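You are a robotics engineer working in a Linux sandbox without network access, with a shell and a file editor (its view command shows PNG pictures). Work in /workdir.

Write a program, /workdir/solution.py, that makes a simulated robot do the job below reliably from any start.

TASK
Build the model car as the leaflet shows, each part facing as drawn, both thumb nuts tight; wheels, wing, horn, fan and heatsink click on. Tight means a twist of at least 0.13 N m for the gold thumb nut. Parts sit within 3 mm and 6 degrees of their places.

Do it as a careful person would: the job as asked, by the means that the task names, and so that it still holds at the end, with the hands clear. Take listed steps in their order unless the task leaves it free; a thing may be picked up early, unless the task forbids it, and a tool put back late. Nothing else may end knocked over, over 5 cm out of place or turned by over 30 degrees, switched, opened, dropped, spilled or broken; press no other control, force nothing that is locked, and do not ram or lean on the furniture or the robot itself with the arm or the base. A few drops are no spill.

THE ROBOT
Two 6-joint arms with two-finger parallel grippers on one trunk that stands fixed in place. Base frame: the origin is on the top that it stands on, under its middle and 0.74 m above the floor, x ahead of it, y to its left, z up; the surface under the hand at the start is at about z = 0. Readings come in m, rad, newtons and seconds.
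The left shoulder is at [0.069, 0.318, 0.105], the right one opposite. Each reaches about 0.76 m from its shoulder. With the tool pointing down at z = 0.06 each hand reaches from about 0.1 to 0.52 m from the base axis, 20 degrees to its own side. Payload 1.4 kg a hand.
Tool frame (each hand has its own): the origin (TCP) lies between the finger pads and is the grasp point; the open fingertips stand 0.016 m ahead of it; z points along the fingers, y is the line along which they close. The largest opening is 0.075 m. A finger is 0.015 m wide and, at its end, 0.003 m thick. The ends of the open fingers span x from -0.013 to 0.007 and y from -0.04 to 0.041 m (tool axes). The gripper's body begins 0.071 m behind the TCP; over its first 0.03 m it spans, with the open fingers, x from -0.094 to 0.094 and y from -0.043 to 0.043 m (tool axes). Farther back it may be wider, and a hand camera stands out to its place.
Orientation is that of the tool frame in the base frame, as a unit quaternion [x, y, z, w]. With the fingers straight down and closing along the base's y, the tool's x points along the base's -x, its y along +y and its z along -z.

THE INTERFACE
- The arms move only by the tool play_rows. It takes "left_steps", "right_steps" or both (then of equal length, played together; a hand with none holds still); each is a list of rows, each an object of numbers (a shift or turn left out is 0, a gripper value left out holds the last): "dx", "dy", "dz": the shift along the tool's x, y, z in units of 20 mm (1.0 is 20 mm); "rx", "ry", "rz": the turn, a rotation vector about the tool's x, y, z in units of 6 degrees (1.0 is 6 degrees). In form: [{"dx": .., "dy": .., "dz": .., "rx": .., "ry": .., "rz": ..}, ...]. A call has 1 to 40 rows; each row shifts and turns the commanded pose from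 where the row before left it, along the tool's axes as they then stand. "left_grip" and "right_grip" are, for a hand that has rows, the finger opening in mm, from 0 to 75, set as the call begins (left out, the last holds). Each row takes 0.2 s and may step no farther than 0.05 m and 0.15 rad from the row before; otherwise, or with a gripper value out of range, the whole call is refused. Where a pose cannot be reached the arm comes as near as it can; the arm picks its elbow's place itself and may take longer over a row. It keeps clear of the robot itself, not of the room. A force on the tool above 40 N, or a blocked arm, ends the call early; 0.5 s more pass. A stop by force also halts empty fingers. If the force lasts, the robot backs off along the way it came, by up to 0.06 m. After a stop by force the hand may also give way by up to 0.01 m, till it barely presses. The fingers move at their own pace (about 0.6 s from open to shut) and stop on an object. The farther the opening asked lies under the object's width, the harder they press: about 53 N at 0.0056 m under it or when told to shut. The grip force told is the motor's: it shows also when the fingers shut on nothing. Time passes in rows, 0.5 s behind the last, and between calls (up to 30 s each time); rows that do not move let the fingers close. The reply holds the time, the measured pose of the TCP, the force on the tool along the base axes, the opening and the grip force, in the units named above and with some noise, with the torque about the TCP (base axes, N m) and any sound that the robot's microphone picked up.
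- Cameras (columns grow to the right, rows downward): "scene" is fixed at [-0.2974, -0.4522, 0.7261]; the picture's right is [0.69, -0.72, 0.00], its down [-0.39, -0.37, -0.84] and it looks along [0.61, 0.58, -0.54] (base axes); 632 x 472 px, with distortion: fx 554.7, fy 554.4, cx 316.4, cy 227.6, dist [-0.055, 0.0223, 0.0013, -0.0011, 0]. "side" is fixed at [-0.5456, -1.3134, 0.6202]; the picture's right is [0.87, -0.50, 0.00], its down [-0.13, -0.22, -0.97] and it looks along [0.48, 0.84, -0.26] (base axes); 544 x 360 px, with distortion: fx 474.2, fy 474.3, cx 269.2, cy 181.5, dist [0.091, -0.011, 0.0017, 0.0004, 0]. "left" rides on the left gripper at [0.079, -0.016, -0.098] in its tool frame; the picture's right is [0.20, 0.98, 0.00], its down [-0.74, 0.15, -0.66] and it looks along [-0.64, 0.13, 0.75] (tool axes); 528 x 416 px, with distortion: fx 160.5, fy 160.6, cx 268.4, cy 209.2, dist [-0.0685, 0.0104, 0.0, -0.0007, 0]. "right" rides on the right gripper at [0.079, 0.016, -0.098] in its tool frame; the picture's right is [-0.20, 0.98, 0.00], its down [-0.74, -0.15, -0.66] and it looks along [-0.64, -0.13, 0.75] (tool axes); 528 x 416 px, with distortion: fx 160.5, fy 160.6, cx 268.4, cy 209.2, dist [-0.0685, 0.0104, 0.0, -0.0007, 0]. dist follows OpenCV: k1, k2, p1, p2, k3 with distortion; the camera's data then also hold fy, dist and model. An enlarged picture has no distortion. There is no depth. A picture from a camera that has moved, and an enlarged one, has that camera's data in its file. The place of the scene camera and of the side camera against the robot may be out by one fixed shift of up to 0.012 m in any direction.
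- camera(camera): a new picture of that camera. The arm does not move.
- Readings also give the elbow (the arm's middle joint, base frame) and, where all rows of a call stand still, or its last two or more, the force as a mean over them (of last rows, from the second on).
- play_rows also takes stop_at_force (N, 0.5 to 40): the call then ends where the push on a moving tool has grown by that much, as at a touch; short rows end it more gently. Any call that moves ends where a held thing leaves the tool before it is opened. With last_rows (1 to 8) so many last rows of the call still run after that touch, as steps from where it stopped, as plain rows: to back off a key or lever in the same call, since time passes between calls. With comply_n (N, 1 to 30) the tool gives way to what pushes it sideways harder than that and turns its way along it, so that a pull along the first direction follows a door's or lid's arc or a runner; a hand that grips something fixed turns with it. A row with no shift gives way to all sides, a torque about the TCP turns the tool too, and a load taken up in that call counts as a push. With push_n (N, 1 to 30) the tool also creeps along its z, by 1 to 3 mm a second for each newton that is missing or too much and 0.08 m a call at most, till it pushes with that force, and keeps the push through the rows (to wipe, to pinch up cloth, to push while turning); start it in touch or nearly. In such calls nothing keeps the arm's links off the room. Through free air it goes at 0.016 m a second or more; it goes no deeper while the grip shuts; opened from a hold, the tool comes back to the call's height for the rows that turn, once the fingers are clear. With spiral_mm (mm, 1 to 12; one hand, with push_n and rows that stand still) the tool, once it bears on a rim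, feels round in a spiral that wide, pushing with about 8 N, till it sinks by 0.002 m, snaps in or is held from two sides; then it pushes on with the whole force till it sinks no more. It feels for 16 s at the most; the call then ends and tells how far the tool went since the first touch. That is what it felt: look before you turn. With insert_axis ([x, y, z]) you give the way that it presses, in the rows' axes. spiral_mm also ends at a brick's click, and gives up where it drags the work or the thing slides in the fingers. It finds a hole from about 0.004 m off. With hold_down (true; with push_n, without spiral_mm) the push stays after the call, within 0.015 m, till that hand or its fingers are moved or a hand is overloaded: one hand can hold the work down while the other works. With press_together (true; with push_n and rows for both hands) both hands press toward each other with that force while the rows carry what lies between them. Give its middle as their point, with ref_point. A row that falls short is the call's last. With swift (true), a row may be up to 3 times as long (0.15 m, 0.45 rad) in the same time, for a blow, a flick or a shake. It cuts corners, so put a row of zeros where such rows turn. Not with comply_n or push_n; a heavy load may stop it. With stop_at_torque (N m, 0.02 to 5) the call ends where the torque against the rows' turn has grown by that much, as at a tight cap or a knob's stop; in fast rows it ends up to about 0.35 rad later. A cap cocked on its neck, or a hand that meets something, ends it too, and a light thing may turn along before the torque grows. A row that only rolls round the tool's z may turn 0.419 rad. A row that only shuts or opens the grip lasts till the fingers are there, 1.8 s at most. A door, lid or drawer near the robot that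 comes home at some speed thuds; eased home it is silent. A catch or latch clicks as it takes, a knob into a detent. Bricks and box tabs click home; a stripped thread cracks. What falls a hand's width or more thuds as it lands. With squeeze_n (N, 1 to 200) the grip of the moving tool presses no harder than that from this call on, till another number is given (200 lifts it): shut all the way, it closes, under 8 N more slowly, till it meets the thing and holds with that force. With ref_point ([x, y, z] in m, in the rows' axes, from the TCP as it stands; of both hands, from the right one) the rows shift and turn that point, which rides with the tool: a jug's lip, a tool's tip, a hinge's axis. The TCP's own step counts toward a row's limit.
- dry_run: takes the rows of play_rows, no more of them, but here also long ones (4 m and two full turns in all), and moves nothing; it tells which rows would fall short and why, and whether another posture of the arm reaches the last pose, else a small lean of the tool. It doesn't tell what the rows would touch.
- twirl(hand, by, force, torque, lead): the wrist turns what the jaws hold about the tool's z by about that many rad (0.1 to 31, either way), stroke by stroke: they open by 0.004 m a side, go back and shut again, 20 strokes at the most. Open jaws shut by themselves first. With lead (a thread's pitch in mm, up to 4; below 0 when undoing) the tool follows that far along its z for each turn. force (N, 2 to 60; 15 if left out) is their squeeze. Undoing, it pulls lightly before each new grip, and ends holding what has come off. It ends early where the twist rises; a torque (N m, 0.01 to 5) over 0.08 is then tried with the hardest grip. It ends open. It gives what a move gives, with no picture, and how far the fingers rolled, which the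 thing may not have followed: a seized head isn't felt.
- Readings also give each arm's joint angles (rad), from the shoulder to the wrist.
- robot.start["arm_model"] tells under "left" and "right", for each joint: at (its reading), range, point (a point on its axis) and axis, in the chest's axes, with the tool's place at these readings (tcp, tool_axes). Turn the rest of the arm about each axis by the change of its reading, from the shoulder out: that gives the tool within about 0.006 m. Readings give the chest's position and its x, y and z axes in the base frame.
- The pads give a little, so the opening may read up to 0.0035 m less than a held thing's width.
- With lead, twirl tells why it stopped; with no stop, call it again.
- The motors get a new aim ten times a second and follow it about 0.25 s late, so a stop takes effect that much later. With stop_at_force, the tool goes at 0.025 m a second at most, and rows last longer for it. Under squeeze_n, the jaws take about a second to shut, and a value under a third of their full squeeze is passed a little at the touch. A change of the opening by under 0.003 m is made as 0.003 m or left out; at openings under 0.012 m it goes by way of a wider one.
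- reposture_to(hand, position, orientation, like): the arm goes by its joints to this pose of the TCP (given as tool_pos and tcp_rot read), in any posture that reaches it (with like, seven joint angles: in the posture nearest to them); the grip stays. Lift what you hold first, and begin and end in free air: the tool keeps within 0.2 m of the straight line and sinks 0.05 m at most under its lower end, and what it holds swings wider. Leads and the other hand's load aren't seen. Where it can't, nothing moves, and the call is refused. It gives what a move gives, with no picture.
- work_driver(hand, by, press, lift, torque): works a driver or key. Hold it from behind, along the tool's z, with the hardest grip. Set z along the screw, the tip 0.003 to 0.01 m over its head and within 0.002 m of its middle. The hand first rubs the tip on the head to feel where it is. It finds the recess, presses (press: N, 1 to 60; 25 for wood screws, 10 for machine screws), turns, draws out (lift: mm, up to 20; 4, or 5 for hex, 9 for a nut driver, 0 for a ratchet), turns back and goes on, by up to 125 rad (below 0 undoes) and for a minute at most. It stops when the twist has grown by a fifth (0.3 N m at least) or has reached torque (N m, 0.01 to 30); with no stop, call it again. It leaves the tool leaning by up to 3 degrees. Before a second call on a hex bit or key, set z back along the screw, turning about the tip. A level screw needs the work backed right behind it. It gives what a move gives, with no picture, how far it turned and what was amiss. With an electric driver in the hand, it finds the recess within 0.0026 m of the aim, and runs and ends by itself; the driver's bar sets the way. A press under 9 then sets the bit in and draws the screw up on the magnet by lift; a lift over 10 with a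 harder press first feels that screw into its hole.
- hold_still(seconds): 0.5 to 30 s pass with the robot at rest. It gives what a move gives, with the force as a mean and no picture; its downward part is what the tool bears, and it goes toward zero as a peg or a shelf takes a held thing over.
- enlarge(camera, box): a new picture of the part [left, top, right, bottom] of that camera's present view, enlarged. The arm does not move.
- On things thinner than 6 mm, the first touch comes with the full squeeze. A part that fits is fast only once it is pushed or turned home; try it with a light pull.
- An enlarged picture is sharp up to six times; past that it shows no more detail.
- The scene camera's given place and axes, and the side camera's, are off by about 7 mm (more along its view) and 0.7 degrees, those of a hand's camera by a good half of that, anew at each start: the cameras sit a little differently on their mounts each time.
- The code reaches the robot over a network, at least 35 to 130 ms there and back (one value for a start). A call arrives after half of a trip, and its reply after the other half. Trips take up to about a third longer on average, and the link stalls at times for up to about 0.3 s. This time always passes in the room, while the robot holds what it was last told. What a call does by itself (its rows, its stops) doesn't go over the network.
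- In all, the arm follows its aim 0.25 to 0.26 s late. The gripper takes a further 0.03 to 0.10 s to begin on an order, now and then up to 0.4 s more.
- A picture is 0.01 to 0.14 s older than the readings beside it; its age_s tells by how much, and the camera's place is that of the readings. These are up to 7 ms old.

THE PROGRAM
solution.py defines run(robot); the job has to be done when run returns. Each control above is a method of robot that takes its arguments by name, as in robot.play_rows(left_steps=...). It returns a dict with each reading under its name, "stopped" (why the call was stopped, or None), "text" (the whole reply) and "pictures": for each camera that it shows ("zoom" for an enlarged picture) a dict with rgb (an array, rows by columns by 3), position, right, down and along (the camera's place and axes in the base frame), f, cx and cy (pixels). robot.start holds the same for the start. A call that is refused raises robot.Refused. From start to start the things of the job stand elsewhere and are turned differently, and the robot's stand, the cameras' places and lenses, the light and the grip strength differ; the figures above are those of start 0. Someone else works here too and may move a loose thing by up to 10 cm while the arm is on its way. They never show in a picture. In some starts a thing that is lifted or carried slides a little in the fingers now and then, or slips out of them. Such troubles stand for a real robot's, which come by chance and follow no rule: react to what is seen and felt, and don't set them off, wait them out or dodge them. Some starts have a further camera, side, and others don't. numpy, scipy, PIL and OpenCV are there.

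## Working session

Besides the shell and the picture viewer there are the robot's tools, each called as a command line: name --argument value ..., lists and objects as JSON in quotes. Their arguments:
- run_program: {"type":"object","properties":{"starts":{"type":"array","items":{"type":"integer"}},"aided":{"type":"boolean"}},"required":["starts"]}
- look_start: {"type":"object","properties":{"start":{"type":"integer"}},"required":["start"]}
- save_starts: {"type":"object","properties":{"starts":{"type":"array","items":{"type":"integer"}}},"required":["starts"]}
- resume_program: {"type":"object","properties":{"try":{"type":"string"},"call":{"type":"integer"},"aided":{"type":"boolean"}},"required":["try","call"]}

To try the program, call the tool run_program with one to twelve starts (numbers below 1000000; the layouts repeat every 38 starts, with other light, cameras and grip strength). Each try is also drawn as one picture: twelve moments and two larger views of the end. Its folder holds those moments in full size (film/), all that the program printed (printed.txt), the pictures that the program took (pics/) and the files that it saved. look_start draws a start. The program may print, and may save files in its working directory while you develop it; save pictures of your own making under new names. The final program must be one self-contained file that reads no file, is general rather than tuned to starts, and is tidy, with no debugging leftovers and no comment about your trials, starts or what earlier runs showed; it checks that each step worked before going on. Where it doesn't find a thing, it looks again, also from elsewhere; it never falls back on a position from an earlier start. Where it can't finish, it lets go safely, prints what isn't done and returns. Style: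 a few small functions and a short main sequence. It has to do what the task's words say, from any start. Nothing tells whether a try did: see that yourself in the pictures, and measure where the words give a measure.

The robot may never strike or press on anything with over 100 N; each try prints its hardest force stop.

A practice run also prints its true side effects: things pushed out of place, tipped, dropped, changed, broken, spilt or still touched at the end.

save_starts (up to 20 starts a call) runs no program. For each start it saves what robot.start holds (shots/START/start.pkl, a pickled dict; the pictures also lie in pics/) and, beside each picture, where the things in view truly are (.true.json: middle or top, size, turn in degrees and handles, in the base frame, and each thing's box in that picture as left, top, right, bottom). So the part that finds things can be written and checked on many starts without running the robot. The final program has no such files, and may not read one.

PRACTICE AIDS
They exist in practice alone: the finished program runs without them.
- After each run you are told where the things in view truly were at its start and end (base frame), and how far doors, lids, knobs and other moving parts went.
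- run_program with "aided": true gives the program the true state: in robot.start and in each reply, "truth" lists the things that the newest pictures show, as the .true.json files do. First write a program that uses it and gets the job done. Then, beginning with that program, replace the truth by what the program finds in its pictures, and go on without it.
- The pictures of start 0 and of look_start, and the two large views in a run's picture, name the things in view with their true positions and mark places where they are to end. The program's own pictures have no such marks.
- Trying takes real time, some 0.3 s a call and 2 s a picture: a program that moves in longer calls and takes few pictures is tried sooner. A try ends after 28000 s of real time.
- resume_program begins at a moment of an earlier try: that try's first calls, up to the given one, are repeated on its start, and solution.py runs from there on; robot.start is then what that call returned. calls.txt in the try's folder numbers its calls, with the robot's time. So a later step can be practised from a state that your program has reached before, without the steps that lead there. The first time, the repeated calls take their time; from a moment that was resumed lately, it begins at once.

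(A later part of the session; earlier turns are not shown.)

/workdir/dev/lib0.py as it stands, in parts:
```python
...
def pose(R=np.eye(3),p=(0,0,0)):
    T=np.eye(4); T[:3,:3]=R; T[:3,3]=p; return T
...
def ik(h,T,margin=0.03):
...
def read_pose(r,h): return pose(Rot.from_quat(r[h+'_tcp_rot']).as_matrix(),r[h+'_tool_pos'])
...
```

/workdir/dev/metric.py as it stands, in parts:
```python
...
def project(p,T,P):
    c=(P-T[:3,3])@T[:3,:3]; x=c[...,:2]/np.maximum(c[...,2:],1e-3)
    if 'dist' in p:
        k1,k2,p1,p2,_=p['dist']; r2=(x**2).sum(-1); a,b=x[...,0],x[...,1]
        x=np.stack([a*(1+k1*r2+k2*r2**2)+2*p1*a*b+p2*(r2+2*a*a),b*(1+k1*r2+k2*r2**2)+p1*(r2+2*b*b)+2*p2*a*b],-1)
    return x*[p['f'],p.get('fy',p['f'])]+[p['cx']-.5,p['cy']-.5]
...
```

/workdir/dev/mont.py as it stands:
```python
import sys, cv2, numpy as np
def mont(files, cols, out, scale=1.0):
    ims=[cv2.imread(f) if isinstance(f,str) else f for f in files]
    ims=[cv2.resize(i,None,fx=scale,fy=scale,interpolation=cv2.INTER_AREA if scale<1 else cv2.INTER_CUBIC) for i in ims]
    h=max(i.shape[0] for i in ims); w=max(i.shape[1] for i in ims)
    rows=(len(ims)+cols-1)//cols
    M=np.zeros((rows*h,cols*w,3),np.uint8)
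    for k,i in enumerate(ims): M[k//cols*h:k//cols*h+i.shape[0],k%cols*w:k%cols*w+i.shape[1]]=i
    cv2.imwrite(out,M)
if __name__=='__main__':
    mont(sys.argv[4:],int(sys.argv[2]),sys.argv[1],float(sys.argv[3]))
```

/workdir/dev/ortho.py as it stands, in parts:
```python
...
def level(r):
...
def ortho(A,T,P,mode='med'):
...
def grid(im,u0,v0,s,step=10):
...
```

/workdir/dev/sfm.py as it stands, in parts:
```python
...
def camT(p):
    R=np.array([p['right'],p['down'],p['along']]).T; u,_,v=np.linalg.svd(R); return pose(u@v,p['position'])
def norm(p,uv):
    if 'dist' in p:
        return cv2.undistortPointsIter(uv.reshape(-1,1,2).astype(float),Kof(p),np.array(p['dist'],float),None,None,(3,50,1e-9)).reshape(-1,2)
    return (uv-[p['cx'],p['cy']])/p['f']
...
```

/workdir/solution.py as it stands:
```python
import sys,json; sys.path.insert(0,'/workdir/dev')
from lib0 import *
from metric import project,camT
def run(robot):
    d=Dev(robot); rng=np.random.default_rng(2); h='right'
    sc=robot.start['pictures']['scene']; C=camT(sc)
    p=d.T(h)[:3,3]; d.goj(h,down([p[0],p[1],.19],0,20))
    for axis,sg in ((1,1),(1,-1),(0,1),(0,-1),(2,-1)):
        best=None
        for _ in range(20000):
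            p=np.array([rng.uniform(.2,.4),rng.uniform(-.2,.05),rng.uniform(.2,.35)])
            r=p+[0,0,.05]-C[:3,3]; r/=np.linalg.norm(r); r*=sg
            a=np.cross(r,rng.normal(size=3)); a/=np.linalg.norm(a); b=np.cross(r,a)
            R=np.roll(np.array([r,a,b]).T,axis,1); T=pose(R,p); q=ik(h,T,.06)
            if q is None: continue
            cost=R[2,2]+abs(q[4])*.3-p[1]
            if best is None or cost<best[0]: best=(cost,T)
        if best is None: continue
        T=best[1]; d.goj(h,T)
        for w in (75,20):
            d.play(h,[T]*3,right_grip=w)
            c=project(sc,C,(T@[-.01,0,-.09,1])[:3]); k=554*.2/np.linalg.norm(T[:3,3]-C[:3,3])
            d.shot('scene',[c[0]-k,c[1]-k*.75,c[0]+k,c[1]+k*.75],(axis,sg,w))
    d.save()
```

View /workdir/pics/m.png

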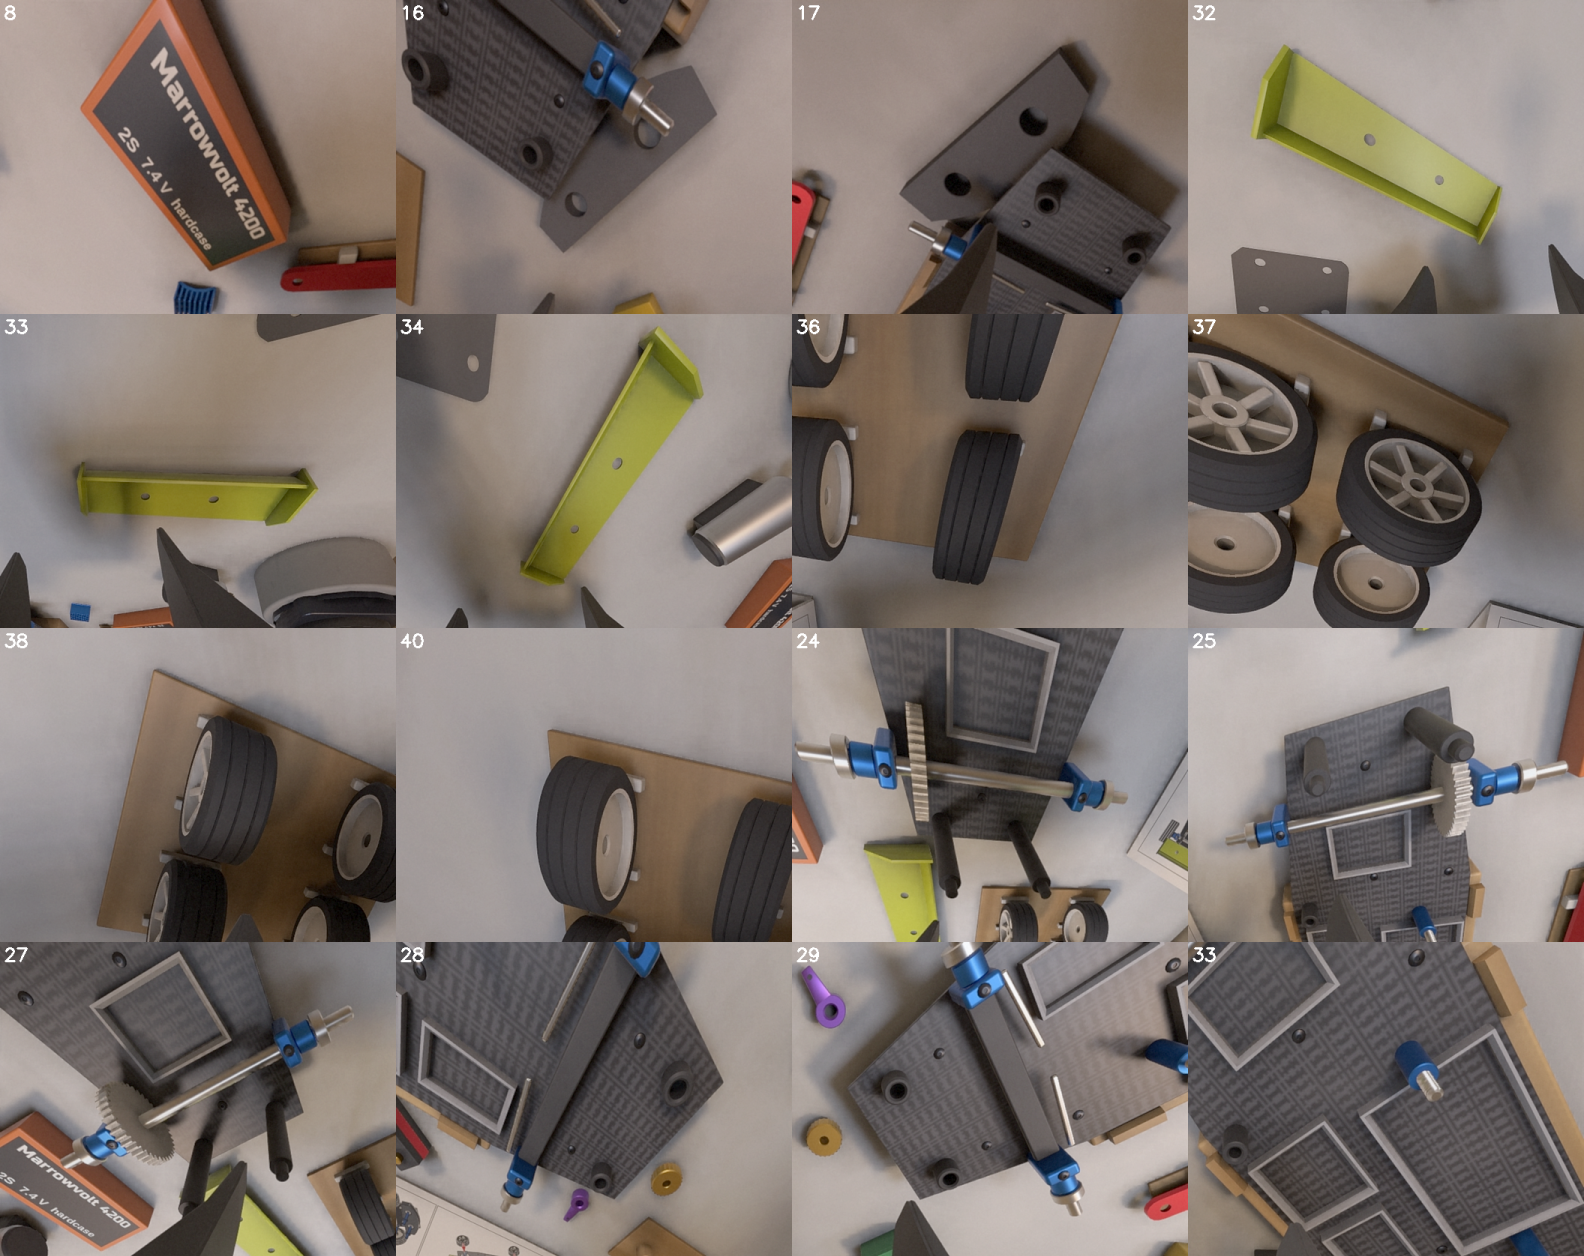

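```bash
cd /workdir; python3 - <<'E'
import sys; sys.path.insert(0,'/workdir/dev')
from lib0 import *
from metric import project,camT
st=pickle.load(open('shots/0/start.pkl','rb')); C=camT(st['pictures']['scene']); rng=np.random.default_rng(0)
print(C.round(2))
for axis,sg in ((1,1),(1,-1),(0,1),(0,-1),(2,-1)):
    n=0
    for _ in range(5000):
        p=np.array([rng.uniform(.2,.5),rng.uniform(-.3,.1),rng.uniform(.2,.45)])
        r=p+[0,0,.05]-C[:3,3]; r/=np.linalg.norm(r); r*=sg
        a=np.cross(r,rng.normal(size=3)); a/=np.linalg.norm(a); b=np.cross(r,a)
        R=np.roll(np.array([r,a,b]).T,axis,1); n+=ik('right',pose(R,p),.06) is not None
    print(axis,sg,n)
E
cat runs/007_start0/calls.txt; ls runs/007_start0 runs | tail -22
```

```text
[[ 0.69 -0.39  0.61 -0.3 ]
 [-0.72 -0.37  0.58 -0.45]
 [-0.   -0.84 -0.54  0.73]
 [ 0.    0.    0.    1.  ]]
1 1 0
1 -1 1
0 1 3
0 -1 0
2 -1 0
1 1.2 s play_rows
runs:
003_start0
004_start0
005_start0
005_start11
005_start25
005_start4
006_start0
006_start25
007_start0

runs/007_start0:
calls.txt
film
film.png
log.txt
pics
printed.txt
shots.pkl
solution.py
```

```bash
cd /workdir; sed -i "s/h='right'/h='left'/; s/right_grip/left_grip/; s/d.goj(h,down(\[p\[0\],p\[1\],.19\],0,20))/d.goj(h,down([p[0],p[1],.19],69,20))/; s/rng.uniform(-.2,.05)/rng.uniform(-.05,.15)/; s/-p\[1\]$/+p[1]/; s/for axis,sg in .*/for axis,sg in ((1,1),(0,1),(0,-1)):/" solution.py; python3 - <<'E'
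import sys; sys.path.insert(0,'/workdir/dev')
from lib0 import *
from metric import project,camT
st=pickle.load(open('shots/0/start.pkl','rb')); C=camT(st['pictures']['scene']); rng=np.random.default_rng(0)
for axis,sg in ((1,1),(1,-1),(0,1),(0,-1),(2,-1)):
    n=0
    for _ in range(3000):
        p=np.array([rng.uniform(.2,.4),rng.uniform(-.05,.15),rng.uniform(.2,.35)])
        r=p+[0,0,.05]-C[:3,3]; r/=np.linalg.norm(r); r*=sg
        a=np.cross(r,rng.normal(size=3)); a/=np.linalg.norm(a); b=np.cross(r,a)
        R=np.roll(np.array([r,a,b]).T,axis,1); n+=ik('left',pose(R,p),.06) is not None
    print(axis,sg,n)
E
```

```text
1 1 781
1 -1 0
0 1 729
0 -1 457
2 -1 0
```

run_program --starts '[0]'

```text
start 0: the program ran to its end; ended at 35 s after 16 calls; force stops 0; side effects: none; picture: runs/008_start0/film.png
truly, at the start (base frame, m): car motor middle [0.17, 0.039, 0.022], turned -103.0 degrees; steering servo middle [0.493, 0.254, 0.017], turned -130.0 degrees; yellow receiver middle [0.176, 0.287, 0.009], turned 139.0 degrees; green speed controller middle [0.3, 0.454, 0.012], turned -92.0 degrees; hardcase battery middle [0.259, 0.048, 0.012], turned -89.0 degrees; battery strap middle [0.245, 0.23, 0.012], turned -90.0 degrees; front bumper middle [0.075, 0.486, 0.008], turned 56.0 degrees; body post middle [0.475, 0.59, 0.04], turned -90.0 degrees; body post middle [0.475, 0.54, 0.04], turned -90.0 degrees; aerial tube middle [0.474, 0.487, 0.061], turned -90.0 degrees; motor heatsink middle [0.477, -0.203, 0.009], turned -142.0 degrees; steering horn middle [0.474, 0.4, 0.006], turned 89.0 degrees; cooling fan middle [0.543, 0.563, 0.006], turned 17.0 degrees; gold thumb nut middle [0.123, 0.357, 0.007], turned -25.0 degrees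; gold thumb nut middle [0.409, 0.444, 0.007], turned -63.0 degrees; rear wing middle [0.339, -0.066, 0.011], turned 3.0 degrees
truly, at the end (base frame, m): car motor middle [0.17, 0.039, 0.022], turned -103.0 degrees; steering servo middle [0.493, 0.254, 0.017], turned -130.0 degrees; yellow receiver middle [0.176, 0.287, 0.009], turned 139.0 degrees; green speed controller middle [0.3, 0.454, 0.012], turned -92.0 degrees; hardcase battery middle [0.259, 0.048, 0.012], turned -89.0 degrees; battery strap middle [0.245, 0.23, 0.012], turned -90.0 degrees; front bumper middle [0.075, 0.486, 0.008], turned 56.0 degrees; body post middle [0.475, 0.59, 0.04], turned -90.0 degrees; body post middle [0.475, 0.54, 0.04], turned -90.0 degrees; aerial tube middle [0.474, 0.487, 0.061], turned -90.0 degrees; motor heatsink middle [0.477, -0.203, 0.009], turned -142.0 degrees; steering horn middle [0.474, 0.4, 0.006], turned 89.0 degrees; cooling fan middle [0.543, 0.563, 0.006], turned 17.0 degrees; gold thumb nut middle [0.123, 0.357, 0.007], turned -25.0 degrees; gold thumb nut middle [0.409, 0.444, 0.007], turned -63.0 degrees; rear wing middle [0.339, -0.066, 0.011], turned 3.0 degrees
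```

```bash
cd /workdir; cat runs/008_start0/log.txt; python3 - <<'E'
import sys; sys.path.insert(0,'/workdir/dev')
from ortho import *
from mont import mont
S=pickle.load(open('runs/008_start0/shots.pkl','rb'))['shots']
ims=[]
for p in S:
    axis,sg,w=p['tag']; print(p['tag'])
    if (axis,sg,w) in ((1,1,20),(0,-1,20),(2,-1,20)): continue
    T=read_pose(p['reading'],'left'); s=2.
    u,v=np.meshgrid(np.arange(-150,150,1/s),np.arange(-240,40,1/s))
    P=np.stack([[0*u,u,v],[u,0*u,v],[u,v,0*u]][axis],-1)/1000@T[:3,:3].T+T[:3,3]
    uv=project(p,camT(p),P).astype(np.float32)
    ims.append(grid(cv2.remap(p['rgb'],uv[...,0],uv[...,1],cv2.INTER_LINEAR),-150,-240,s,20))
mont(ims,2,'pics/m.png')
E
```

```text
(1, 1, 75)
(1, 1, 20)
(0, 1, 75)
(0, 1, 20)
(0, -1, 75)
(0, -1, 20)
```

View /workdir/pics/m.png

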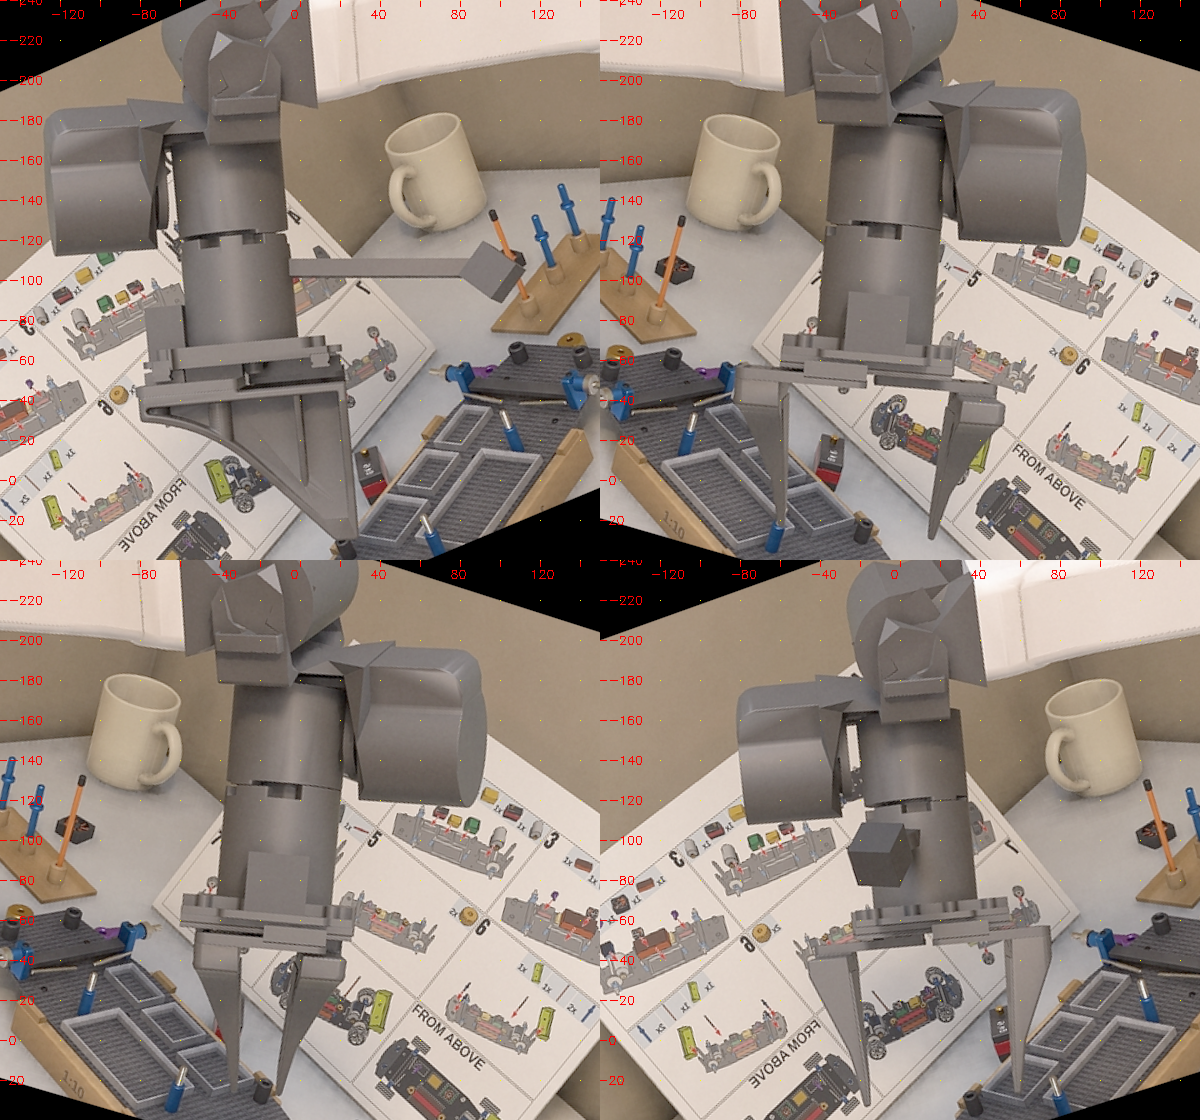

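```bash
cd /workdir
mkdir -p dev/src; cat > dev/src/10_geometry.py <<'E'
import itertools

import cv2
import numpy as np
from scipy.spatial.transform import Rotation

cv2.setNumThreads(1)
inv, norm, rad = np.linalg.inv, np.linalg.norm, np.radians


class Trouble(Exception):
    """A step did not work out."""


# ---------------------------------------------------------------- geometry

def shift(x=0.0, y=0.0, z=0.0):
    pose = np.tile(np.eye(4), np.broadcast(x, y, z).shape + (1, 1))
    pose[..., 0, 3], pose[..., 1, 3], pose[..., 2, 3] = x, y, z
    return pose


def turn(axis, angle):
    i, j = (("xyz".index(axis) + k) % 3 for k in (1, 2))
    pose = np.tile(np.eye(4), np.shape(angle) + (1, 1))
    pose[..., i, i] = pose[..., j, j] = np.cos(angle)
    pose[..., j, i], pose[..., i, j] = np.sin(angle), -np.sin(angle)
    return pose


def motion(step):
    """The pose of a shift and a rotation vector."""
    step = np.asarray(step, float)
    pose = shift(step[..., 0], step[..., 1], step[..., 2])
    pose[..., :3, :3] = Rotation.from_rotvec(step[..., 3:]).as_matrix()
    return pose


def step_of(pose):
    return np.concatenate([pose[..., :3, 3], Rotation.from_matrix(pose[..., :3, :3]).as_rotvec()], -1)


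def gap(a, b):
    """Distance (mm) and angle (degrees) between two poses."""
    step = step_of(inv(a) @ b)
    return norm(step[..., :3], axis=-1), np.degrees(norm(step[..., 3:], axis=-1))


def carry(pose, points):
    return np.asarray(points) @ pose[..., :3, :3].swapaxes(-1, -2) + pose[..., None, :3, 3]


def unit(v):
    return v / (norm(v, axis=-1, keepdims=True) + 1e-9)


def spread(*sigmas):
    """Covariance of a pose from three shifts (mm) and three turns (degrees)."""
    return np.diag(np.r_[sigmas[:3], rad(sigmas[3:])] ** 2)


def adjoint(pose):
    """Takes a small motion from a frame's own axes to those in which its pose is given."""
    rot, out = pose[:3, :3], np.zeros((6, 6))
    out[:3, :3] = out[3:, 3:] = rot
    out[:3, 3:] = np.cross(pose[:3, 3], rot.T).T
    return out


# ---------------------------------------------------------------- shapes

class Solid:
    """A convex body between two parallel polygons; a round one shows no edges along its side."""

    def __init__(self, foot, top, paint, round_=False):
        self.corners, self.paint, self.round = np.r_[foot, top], paint, round_
        n, i = len(foot), np.arange(len(foot))
        j, middle = (i + 1) % n, self.corners.mean(0)
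        cap = np.cross(foot[1] - foot[0], foot[2] - foot[1])
        normals = unit(np.r_[np.cross(foot[j] - foot, top - foot), [cap, cap]])
        anchors = np.r_[foot, foot[:1], top[:1]]
        self.normals = normals * np.sign(((anchors - middle) * normals).sum(1))[:, None]
        self.levels = (self.normals * anchors).sum(1)
        self.ends = self.corners[np.c_[np.r_[i, i + n, i], np.r_[j, j + n, i + n]]]
        self.sides = np.c_[np.r_[i, i, i], np.r_[0 * i + n, 0 * i + n + 1, (i - 1) % n]]
        self.smooth = np.repeat([False, False, round_], n)

    def at(self, pose):
        return Solid(*np.split(carry(pose, self.corners), 2), self.paint, self.round)


def prism(outline, z0, z1, paint, top=None, round_=False):
    rings = [np.c_[ring, np.full(len(ring), z)] for ring, z in ((outline, z0), (outline if top is None else top, z1))]
    return [Solid(*rings, paint, round_)]


def oblong(x, y, length, width):
    return np.array([(-1, -1), (1, -1), (1, 1), (-1, 1)]) * (length / 2, width / 2) + (x, y)


def box(x, y, length, width, z0, z1, paint):
    return prism(oblong(x, y, length, width), z0, z1, paint)


def rod(x, y, radius, z0, z1, paint, top_radius=None):
    angles = np.linspace(0, 2 * np.pi, 32 if radius > 9.5 else 16, endpoint=False)
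    ring = np.c_[np.cos(angles), np.sin(angles)] * 2 / (1 + np.cos(angles[1] / 2))
    return prism(ring * radius + (x, y), z0, z1, paint, ring * (top_radius or radius) + (x, y), True)


def hole(x, y, radius, z, paint="any"):
    return rod(x, y, radius, z - 0.1, z + 0.1, paint)


def rim(x, y, length, width, z0, z1, wall, lip, paint):
    """Four walls round a seat of that size, which widens upward."""
    seat, mouth, outer = (oblong(x, y, length + 2 * w, width + 2 * w) for w in (0, wall - lip, wall))
    return [solid for k in range(4) for solid in prism(np.r_[outer[[k - 1, k]], seat[[k, k - 1]]], z0, z1, paint,
                                                       np.r_[outer[[k - 1, k]], mouth[[k, k - 1]]])]


def moved(pose, solids):
    return [solid.at(pose) for solid in solids]


def across(y, z, solids):
    """Lays upright solids along x."""
    return moved(shift(0, y, z) @ turn("y", np.pi / 2), solids)


def mirrored(solids):
    return solids + moved(np.diag([-1, 1, 1, 1]), solids)


def cast(scene, eye, rays):
    """First hit of each ray in a scene of (solids, pose): how far along it, the paint and the normal."""
    reach, paints = np.full(len(rays), np.inf), np.full(len(rays), "any", "U8")
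    normals, lengths = np.zeros((len(rays), 3)), norm(rays, axis=1)
    for solids, pose in scene:
        start, ways = (eye - pose[:3, 3]) @ pose[:3, :3], rays @ pose[:3, :3]
        for solid in solids:
            middle = solid.corners.mean(0)
            room = norm(middle - start) ** 2 - (ways @ (middle - start) / lengths) ** 2
            near = np.flatnonzero(room < ((solid.corners - middle) ** 2).sum(1).max())
            if len(near):
                slope = ways[near] @ solid.normals.T
                cuts = (solid.levels - solid.normals @ start) / np.where(slope == 0, 1e-12, slope)
                entries = np.where(slope < 0, cuts, -np.inf)
                entry = entries.max(1)
                hit = (entry > 0) & (entry < np.minimum(np.where(slope < 0, np.inf, cuts).min(1), reach[near]))
                reach[near[hit]], paints[near[hit]] = entry[hit], solid.paint
                normals[near[hit]] = solid.normals[entries[hit].argmax(1)] @ pose[:3, :3].T
    return reach, paints, normals


E
cat > dev/src/40_vision.py <<'E'
# ---------------------------------------------------------------- pictures

class Picture:
    """One picture with its lens and the camera's pose in the world."""

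    def __init__(self, data, pose):
        self.pose, self.lens = pose, np.array(data.get("dist", np.zeros(5)), float)
        self.focal = np.array([data["f"], data.get("fy", data["f"])])
        self.centre = np.array([data["cx"], data["cy"]]) - 0.5
        self.rgb, self.size = data["rgb"], np.array(data["rgb"].shape[1::-1])

    def pixels(self, points):
        local = (points - self.pose[:3, 3]) @ self.pose[:3, :3]
        flat = local[..., :2] / np.maximum(local[..., 2:], 1)
        if self.lens.any():
            (k1, k2, p1, p2, _), r2 = self.lens, (flat ** 2).sum(-1, keepdims=True)
            flat = flat * (1 + k1 * r2 + k2 * r2 ** 2 + 2 * (flat @ [p2, p1])[..., None]) + r2 * [p2, p1]
        return np.clip(flat * self.focal + self.centre, -1e4, 1e4)

    def rays(self, pixels):
        matrix = np.r_[np.c_[np.diag(self.focal), self.centre], [[0, 0, 1]]]
        flat = cv2.undistortPointsIter(np.reshape(pixels, (-1, 1, 2)).astype(float), matrix, self.lens, None, None,
                                       (cv2.TERM_CRITERIA_COUNT, 20, 0))[:, 0]
        return np.c_[flat, np.ones(len(flat))] @ self.pose[:3, :3].T

    def inside(self, pixels, border=2):
        return ((pixels > border) & (pixels < self.size - 1 - border)).all(-1)

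    def tones(self, blur=0.6):
        return np.log(cv2.GaussianBlur(self.rgb.astype(np.float32), (0, 0), blur) + 15)


def sample(image, pixels):
    pixels = pixels.astype(np.float32)
    return cv2.remap(image, pixels[..., 0], pixels[..., 1], cv2.INTER_LINEAR, borderMode=cv2.BORDER_REPLICATE)


def edge_points(solids, eye, spacing):
    """Points and tangents, in the solids' frame, along the edges that face the eye."""
    ends = []
    for solid in solids:
        facing = (solid.normals @ eye > solid.levels)[solid.sides]
        ends.append(solid.ends[np.where(solid.smooth, facing[:, 0] != facing[:, 1], facing.any(1))])
    ends = np.concatenate(ends)
    spans = ends[:, 1] - ends[:, 0]
    marks = np.r_[0, np.cumsum(norm(spans, axis=1) / norm(ends.mean(1) - eye, axis=1))]
    places = np.arange(spacing / 2, marks[-1], spacing)
    k = np.searchsorted(marks, places) - 1
    return ends[k, 0] + spans[k] * ((places - marks[k]) / np.diff(marks)[k])[:, None], unit(spans[k])


class Outline:
    """The edges that a thing at some pose should show in a picture, and the change of colour across each."""

    def __init__(self, picture, solids, pose, others=(), spacing=4.0):
        eye = picture.pose[:3, 3]
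        local, tangents = edge_points(solids, carry(inv(pose), [eye])[0], spacing / picture.focal[0])
        keep = picture.inside(picture.pixels(carry(pose, local)), 4)
        local, tangents = local[keep], tangents[keep] @ pose[:3, :3].T
        rays = carry(pose, local) - eye
        aside = unit(np.cross(rays, tangents)) * norm(rays, axis=1)[:, None] / picture.focal[0]
        scene = [(solids, pose), *others]
        reach, paints, normals = (np.split(part, 3) for part in cast(scene, eye, np.r_[rays, rays + aside, rays - aside]))
        change = contrast(paints[1], paints[2])
        alike = ((normals[1] * normals[2]).sum(1) > 0.8) & (paints[1] == paints[2])
        keep = (reach[0] > 1 - 0.4 / norm(rays, axis=1)) & ~alike
        keep &= (np.minimum(reach[1], reach[2]) > 1 - 12 / norm(rays, axis=1)) & (paints[1] != "skip") & (paints[2] != "skip")
        self.picture, self.local, self.change = picture, local[keep], change[keep]
        points = carry(pose, self.local)
        self.pixels = picture.pixels(points)
        along = unit(picture.pixels(points + 0.1 * tangents[keep]) - self.pixels)[:, ::-1] * (1, -1)
        self.normals = along * np.sign(((picture.pixels(points + aside[keep]) - self.pixels) * along).sum(1))[:, None]

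    def offsets(self, pose):
        """How far each edge lies from its first place, across itself, with the thing at that pose."""
        return ((self.picture.pixels(carry(pose, self.local)) - self.pixels) * self.normals).sum(-1)

    def evidence(self, pitch, half):
        """How much the picture looks like each edge, at steps of so many pixels across it."""
        places = np.arange(-half - 1, half + 2) * pitch
        lines = self.pixels[:, None] + self.normals[:, None] * places[:, None]
        tones, side = self.picture.tones(0.6 * pitch), self.normals[:, None, ::-1] * (pitch, -pitch)
        tones = sum(sample(tones, lines + k * side) for k in (-1, 0, 1)) / 3
        slope, known = tones[:, 2:] - tones[:, :-2], norm(self.change, axis=1) > 0
        strength = np.where(known[:, None], np.maximum(np.einsum("nsc,nc->ns", slope, self.change), 0), 0.6 * norm(slope, axis=2))
        return places[1:-1], strength * self.picture.inside(lines[:, 1:-1], 1)


def contrast(paints, other_paints):
    """The direction in which the colour changes between paints; zero where it can't be told."""
    names, index = np.unique(np.r_[paints, other_paints], return_inverse=True)
    first, second = np.split(np.log(np.array([PAINTS[name] for name in names], float).reshape(-1, 3) + 15)[index], 2)
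    light = (first - second).mean(1, keepdims=True)
    change = first - second - np.clip(light, -0.5, 0.5)
    return unit(change) * (norm(change, axis=1, keepdims=True) > 0.2)


def peaks(places, strength):
    """Places and weights of the clear maxima along each line."""
    before, here, after = strength[:, :-2], strength[:, 1:-1], strength[:, 2:]
    top = (here > before) & (here >= after)
    nudge = np.where(top, (after - before) / (2 * (2 * here - before - after) + 1e-9), 0)
    return places[1:-1] + nudge * (places[1] - places[0]), top * here ** 2 / (here ** 2 + 0.15 ** 2)


def fit(picture, solids, pose, prior, others=(), pitches=(2, 1), spacing=4.0):
    """Moves a thing till its edges match the picture. Gives its pose, what the picture tells about each
    small motion in its own frame, and the share of edges that were found."""
    guess, trust, told, share = pose, inv(prior), np.zeros((6, 6)), 0.0
    probes = np.diag([0.1] * 3 + [0.001] * 3)
    for pitch in pitches:
        outline = Outline(picture, solids, pose, others, spacing * max(1, pitch / 2))
        if len(outline.local) < 12:
            return guess, np.zeros((6, 6)), 0.0
        places, weights = peaks(*outline.evidence(pitch, 9))
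        slopes = (outline.offsets(pose @ motion(probes)) / probes.diagonal()[:, None]).T
        noise = max(1, len(slopes) / 25) * (0.5 * pitch) ** 2
        for width in pitch * np.array([4, 3, 3, 2, 2, 1.5, 1.5, 1, 1, 0.8, 0.8]):
            misses = places - outline.offsets(pose)[:, None]
            votes = weights * np.exp(-0.5 * (misses / width) ** 2)
            votes /= votes.sum(1, keepdims=True) + 0.15
            told = slopes.T @ (slopes * votes.sum(1, keepdims=True)) / noise
            pull = slopes.T @ (votes * misses).sum(1) / noise - trust @ step_of(inv(guess) @ pose)
            pose = pose @ motion(np.linalg.solve(told + trust, pull))
        share = (weights * (np.abs(misses) < 1.2 * pitch)).max(1).mean()
    return pose, told, share


E
cat > dev/src/30_models.py <<'E'
PAINTS = dict(any=(np.nan,) * 3, skip=(np.nan,) * 3, table=(170, 170, 170), deck=(62, 62, 66), black=(45, 45, 48),
              rim=(135, 137, 145), blue=(25, 90, 165), steel=(np.nan,) * 3, wood=(160, 120, 70), white=(185, 182, 172),
              red=(165, 35, 42), yellow=(205, 165, 40), green=(50, 130, 70), orange=(205, 100, 48), gold=(165, 125, 45),
              purple=(110, 45, 150), lime=(160, 185, 45), foam=(70, 70, 76))
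E
cat > dev/build.py <<'E'
import glob
open('/workdir/dev/car.py','w').write(''.join(open(f).read() for f in sorted(glob.glob('/workdir/dev/src/*.py'))).rstrip()+'\n')
E
cat > dev/shapefit.py <<'E'
"""joint fit of shape parameters and camera poses"""
import sys; sys.path.insert(0,'/workdir/dev')
from car import *
import car, pickle
from mont import mont
TABLE=(box(0,0,3000,3000,-10,-.01,'table'),np.eye(4))
def draw(pic,solids,pose,others=(),scale=1,gam=.7,crop=None):
    im=cv2.resize((255*(pic.rgb[...,::-1]/255.)**gam).astype(np.uint8),None,fx=scale,fy=scale,interpolation=cv2.INTER_CUBIC)
    o=Outline(pic,solids,pose,others,4/scale)
    for p,c in zip((o.pixels+.5)*scale-.5,o.change):
        cv2.circle(im,tuple(np.round(p).astype(int)),0,(0,255,0) if c.any() else (255,0,255),-1)
    if crop:
        c=((o.pixels.min(0)+o.pixels.max(0))/2*scale).astype(int); im=cv2.getRectSubPix(im,crop,(float(c[0]),float(c[1])))
    return im
def locate(solids,local):
    E=np.concatenate([s.ends for s in solids]); d=E[:,1]-E[:,0]
    k=np.zeros(len(local),int); f=np.zeros(len(local))
    for a in range(0,len(local),300):
        v=local[a:a+300,None]-E[:,0]; t=np.clip((v*d).sum(-1)/((d*d).sum(-1)+1e-12),0,1); e=norm(v-t[...,None]*d,axis=-1)
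        k[a:a+300]=e.argmin(1); f[a:a+300]=t[np.arange(len(v)),e.argmin(1)]
    return k,f
def shapefit(build,P,pics,poses,fixed=(),sig=1.,camsig=(1,.2),others=lambda i:[TABLE],pitches=(2,1,1),share_pose=None):
    """poses[i]: thing's pose in picture i's world. Per-picture freedom camsig (mm,deg about the camera); share_pose[i]: group with common free x,y,yaw(,z)"""
    P=dict(P); keys=[k for k in P if k not in fixed]; n=len(keys); P0=dict(P); poses=[p.copy() for p in poses]; m=len(pics)
    ng=0 if share_pose is None else max(share_pose)+1; N=n+6*m+6*ng; acc=np.zeros(N)
    prior=np.r_[np.full(n,sig),np.tile([camsig[0]]*3+[rad(camsig[1])]*3,m),np.tile([10,10,3,.005,.005,.1],ng)]
    for pitch in pitches:
        S=build(**P); E=np.concatenate([s.ends for s in S]); dE=[]
        for k in keys: dE.append((np.concatenate([s.ends for s in build(**{**P,k:P[k]+1e-3})])-E)/1e-3)
        dE=np.array(dE).reshape(n,-1,2,3); data=[]
        for i,(pic,T) in enumerate(zip(pics,poses)):
            o=Outline(pic,S,T,others(i),3)
            if len(o.local)<10: continue
            pl,w=peaks(*o.evidence(pitch,9)); k,f=locate(S,o.local)
            G=np.stack([o.offsets(T@shift(*e))*100 for e in np.eye(3)*.01],1)
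            J=np.einsum('pnc,nc->np',dE[:,k,0]*(1-f[:,None])+dE[:,k,1]*f[:,None],G)
            pr=np.diag([.1]*3+[.001]*3); C=pic.pose
            J=np.c_[J,(o.offsets(C@motion(pr)@inv(C)@T)/pr.diagonal()[:,None]).T]; idx=np.r_[:n,n+6*i:n+6*i+6]
            if ng: J=np.c_[J,(o.offsets(T@motion(pr))/pr.diagonal()[:,None]).T]; g=n+6*m+6*share_pose[i]; idx=np.r_[idx,g:g+6]
            data.append((J,idx,pl,w))
        x=np.zeros(N)
        for width in pitch*np.array([4,3,3,2,2,1.5,1.5,1,1,.8,.8]):
            H=np.diag(prior**-2.); g=-(acc+x)*prior**-2.; sh=[]
            for J,idx,pl,w in data:
                ms=pl-(J@x[idx])[:,None]; v=w*np.exp(-.5*(ms/width)**2); v/=v.sum(1,keepdims=True)+.15
                H[np.ix_(idx,idx)]+=J.T@(J*v.sum(1,keepdims=True))/(4*pitch**2); g[idx]+=J.T@(v*ms).sum(1)/(4*pitch**2); sh.append((w*(np.abs(ms)<1.2)).max(1).mean())
            x+=np.linalg.solve(H,g)
        acc+=x
        for k,d in zip(keys,x): P[k]+=d
        for i,pic in enumerate(pics):
            poses[i]=pic.pose@motion(x[n+6*i:n+6*i+6])@inv(pic.pose)@poses[i]
            if ng: g=n+6*m+6*share_pose[i]; poses[i]=poses[i]@motion(x[g:g+6])
    sd=np.sqrt(np.diag(inv(H)))
    print(' '.join(f'{k}={P[k]:.2f}'+(f'~{s:.1f}' if s>.15 else '') for k,s in zip(keys,sd)),'| share',np.round(np.mean(sh),2))
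    return {k:round(float(v),2) for k,v in P.items()},poses
E
cat > dev/fit_chassis.py <<'E'
from shapefit import *
import ortho
def chassis(D,hw,ew,ew2,yf,yr,sf,sr,th,rh,wall,lip,bx,by,bl,bw,ex,ey,el,ew3,rx,ry,rl,rw,sx,sy,sl,sw,mx,my,ml,mw,tx,ty1,ty2,tr,tz,tr2,tz2,ax,ay,kr,kz,kh,px,py,pz,ph,
            fy,fz,by2,bz,ux,uw,ul,uz,hr,hx,cr,cx,xr,xe,gx,gw,gr,wx,wy,wr,wz,nr,nz,Sx,Sy,Sz,bmw,bmz,bm0,sr2):
    s=prism(np.array([(-ew2,yr),(ew2,yr),(hw,sr),(hw,sf),(ew,yf),(-ew,yf),(-hw,sf),(-hw,sr)]),D-th,D,'deck')
    for b in ((bx,by,bw,bl),(ex,ey,ew3,el),(rx,ry,rw,rl),(sx,sy,sw,sl),(mx,my,mw,ml)): s+=rim(*b,D,D+rh,wall,lip,'rim')
    for y in (ty1,ty2): s+=rod(tx,y,tr,D,tz,'blue')+rod(tx,y,tr2,tz,tz2,'steel')
    s+=rod(ax,ay,kr,D,kz,'black')+hole(ax,ay,kh,kz)+mirrored(rod(px,py,sr2,D,pz,'black')+hole(px,py,ph,pz))
    for y,z in ((fy,fz),(by2,bz)):
        s+=mirrored(box(ux,y,uw,ul,D,uz,'blue')+across(y,z,rod(0,0,hr,ux,hx,'blue')+rod(0,0,cr,hx,cx,'steel')+rod(0,0,xr,cx,xe,'steel')))
    s+=across(by2,bz,rod(0,0,gr,gx-gw/2,gx+gw/2,'white')+rod(0,0,3,-50,50,'steel'))+box(0,fy,100,bmw,bm0,bmz,'black')
    s+=mirrored(rod(wx,wy,wr,D,wz,'black')+rod(wx,wy,nr,wz,nz,'black'))+box(0,0,Sx,Sy,0,D-th,'wood')
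    for y in (-70,70): s+=mirrored(box(hw+4,y,7,26,D-th,D+2,'skip'))
    return s
P=dict(D=30,hw=59,ew=42,ew2=42,yf=186,yr=-201,sf=94,sr=-92,th=3,rh=5,wall=3,lip=1.2,bx=-26,by=-7,bl=96,bw=48,ex=35.5,ey=-44,el=42,ew3=36,rx=34.5,ry=14,rl=38,rw=28,sx=34,sy=70,sl=42,sw=22,
 mx=7,my=-132.5,ml=32,mw=42,tx=-26.5,ty1=54,ty2=-66.5,tr=5,tz=54,tr2=2.5,tz2=70,ax=47.5,ay=-84,kr=6,kz=44,kh=3,px=30,py=163,pz=42,ph=4,sr2=6.5,fy=116,fz=52,by2=-160,bz=52,ux=54,uw=10,ul=16,uz=60,hr=6,hx=70,cr=7,cx=75,xr=3,xe=92,
 gx=-38,gw=6,gr=22,wx=25,wy=-190,wr=5,wz=95,nr=3,nz=101,Sx=130,Sy=180,Sz=0,bmw=14,bmz=50,bm0=44)
FING=None
def handmask(C):
    return (moved(np.eye(4),prism(np.array([(-25,-5.5),(25,-5.5),(45,40),(-45,40)]),39,40,'skip')),C)
if __name__=='__main__':
    A,T,X=ortho.level('runs/005_start0'); A=A[1::2]; pics=[]
    for a,t in zip(A,T):
        t=t.copy(); t[:3,3]=(t[:3,3]*1000-[-22.5,-1,0])*1.02+[0,0,30]; pics.append(Picture(a,t))
    import os
    if os.path.exists('dev/chassis.pkl'): P={**P,**pickle.load(open('dev/chassis.pkl','rb'))[0]}
    poses=[np.eye(4)]*len(pics)
    if len(sys.argv)>1:
        P,poses=shapefit(chassis,P,pics,poses,fixed=('Sz',),sig=3,camsig=(.3,.1),others=lambda i:[TABLE,handmask(pics[i].pose)],pitches=eval(sys.argv[1]))
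        pickle.dump((P,poses),open('dev/chassis.pkl','wb'))
    mont([draw(pics[i],chassis(**P),poses[i],[TABLE],1.5) for i in (1,4)],2,'pics/m.png')
E
export OMP_NUM_THREADS=1 OPENBLAS_NUM_THREADS=1; python3 dev/build.py; time python3 dev/fit_chassis.py "(2,1,1)"
```

```text
D=33.31 hw=57.39 ew=42.50 ew2=39.64 yf=183.69~0.2 yr=-200.35~0.2 sf=94.08~0.5 sr=-95.60~0.5 th=5.86 rh=6.43 wall=2.82 lip=0.04 bx=-28.14 by=-6.82 bl=97.06 bw=47.91 ex=32.20 ey=-42.76 el=41.20 ew3=35.04 rx=31.81 ry=14.54 rl=38.32 rw=27.50 sx=31.72 sy=69.32 sl=42.23 sw=21.39 mx=2.83 my=-128.31 ml=31.55 mw=40.90 tx=-28.15 ty1=53.16 ty2=-67.03 tr=4.84 tz=54.49~0.2 tr2=2.39 tz2=70.83~0.3 ax=46.78~0.2 ay=-83.12~0.2 kr=5.85 kz=47.56~0.3 kh=2.53~0.2 px=30.51 py=162.98 pz=45.06~0.3 ph=3.82 sr2=3.67 fy=114.23 fz=52.44~0.2 by2=-157.43 bz=52.65~0.2 ux=50.54 uw=6.32 ul=15.09 uz=59.21~0.2 hr=5.84 hx=64.83 cr=7.25 cx=70.37 xr=0.02 xe=86.57~0.7 gx=-36.27 gw=6.37 gr=21.83 wx=25.31 wy=-190.69 wr=5.20 wz=94.61~0.8 nr=5.30 nz=96.75~0.4 Sx=133.40 Sy=177.79~0.2 bmw=13.93 bmz=48.14~0.2 bm0=47.70~0.3 | share 0.66
real	0m28.704s
user	0m26.365s
sys	0m2.124s
```

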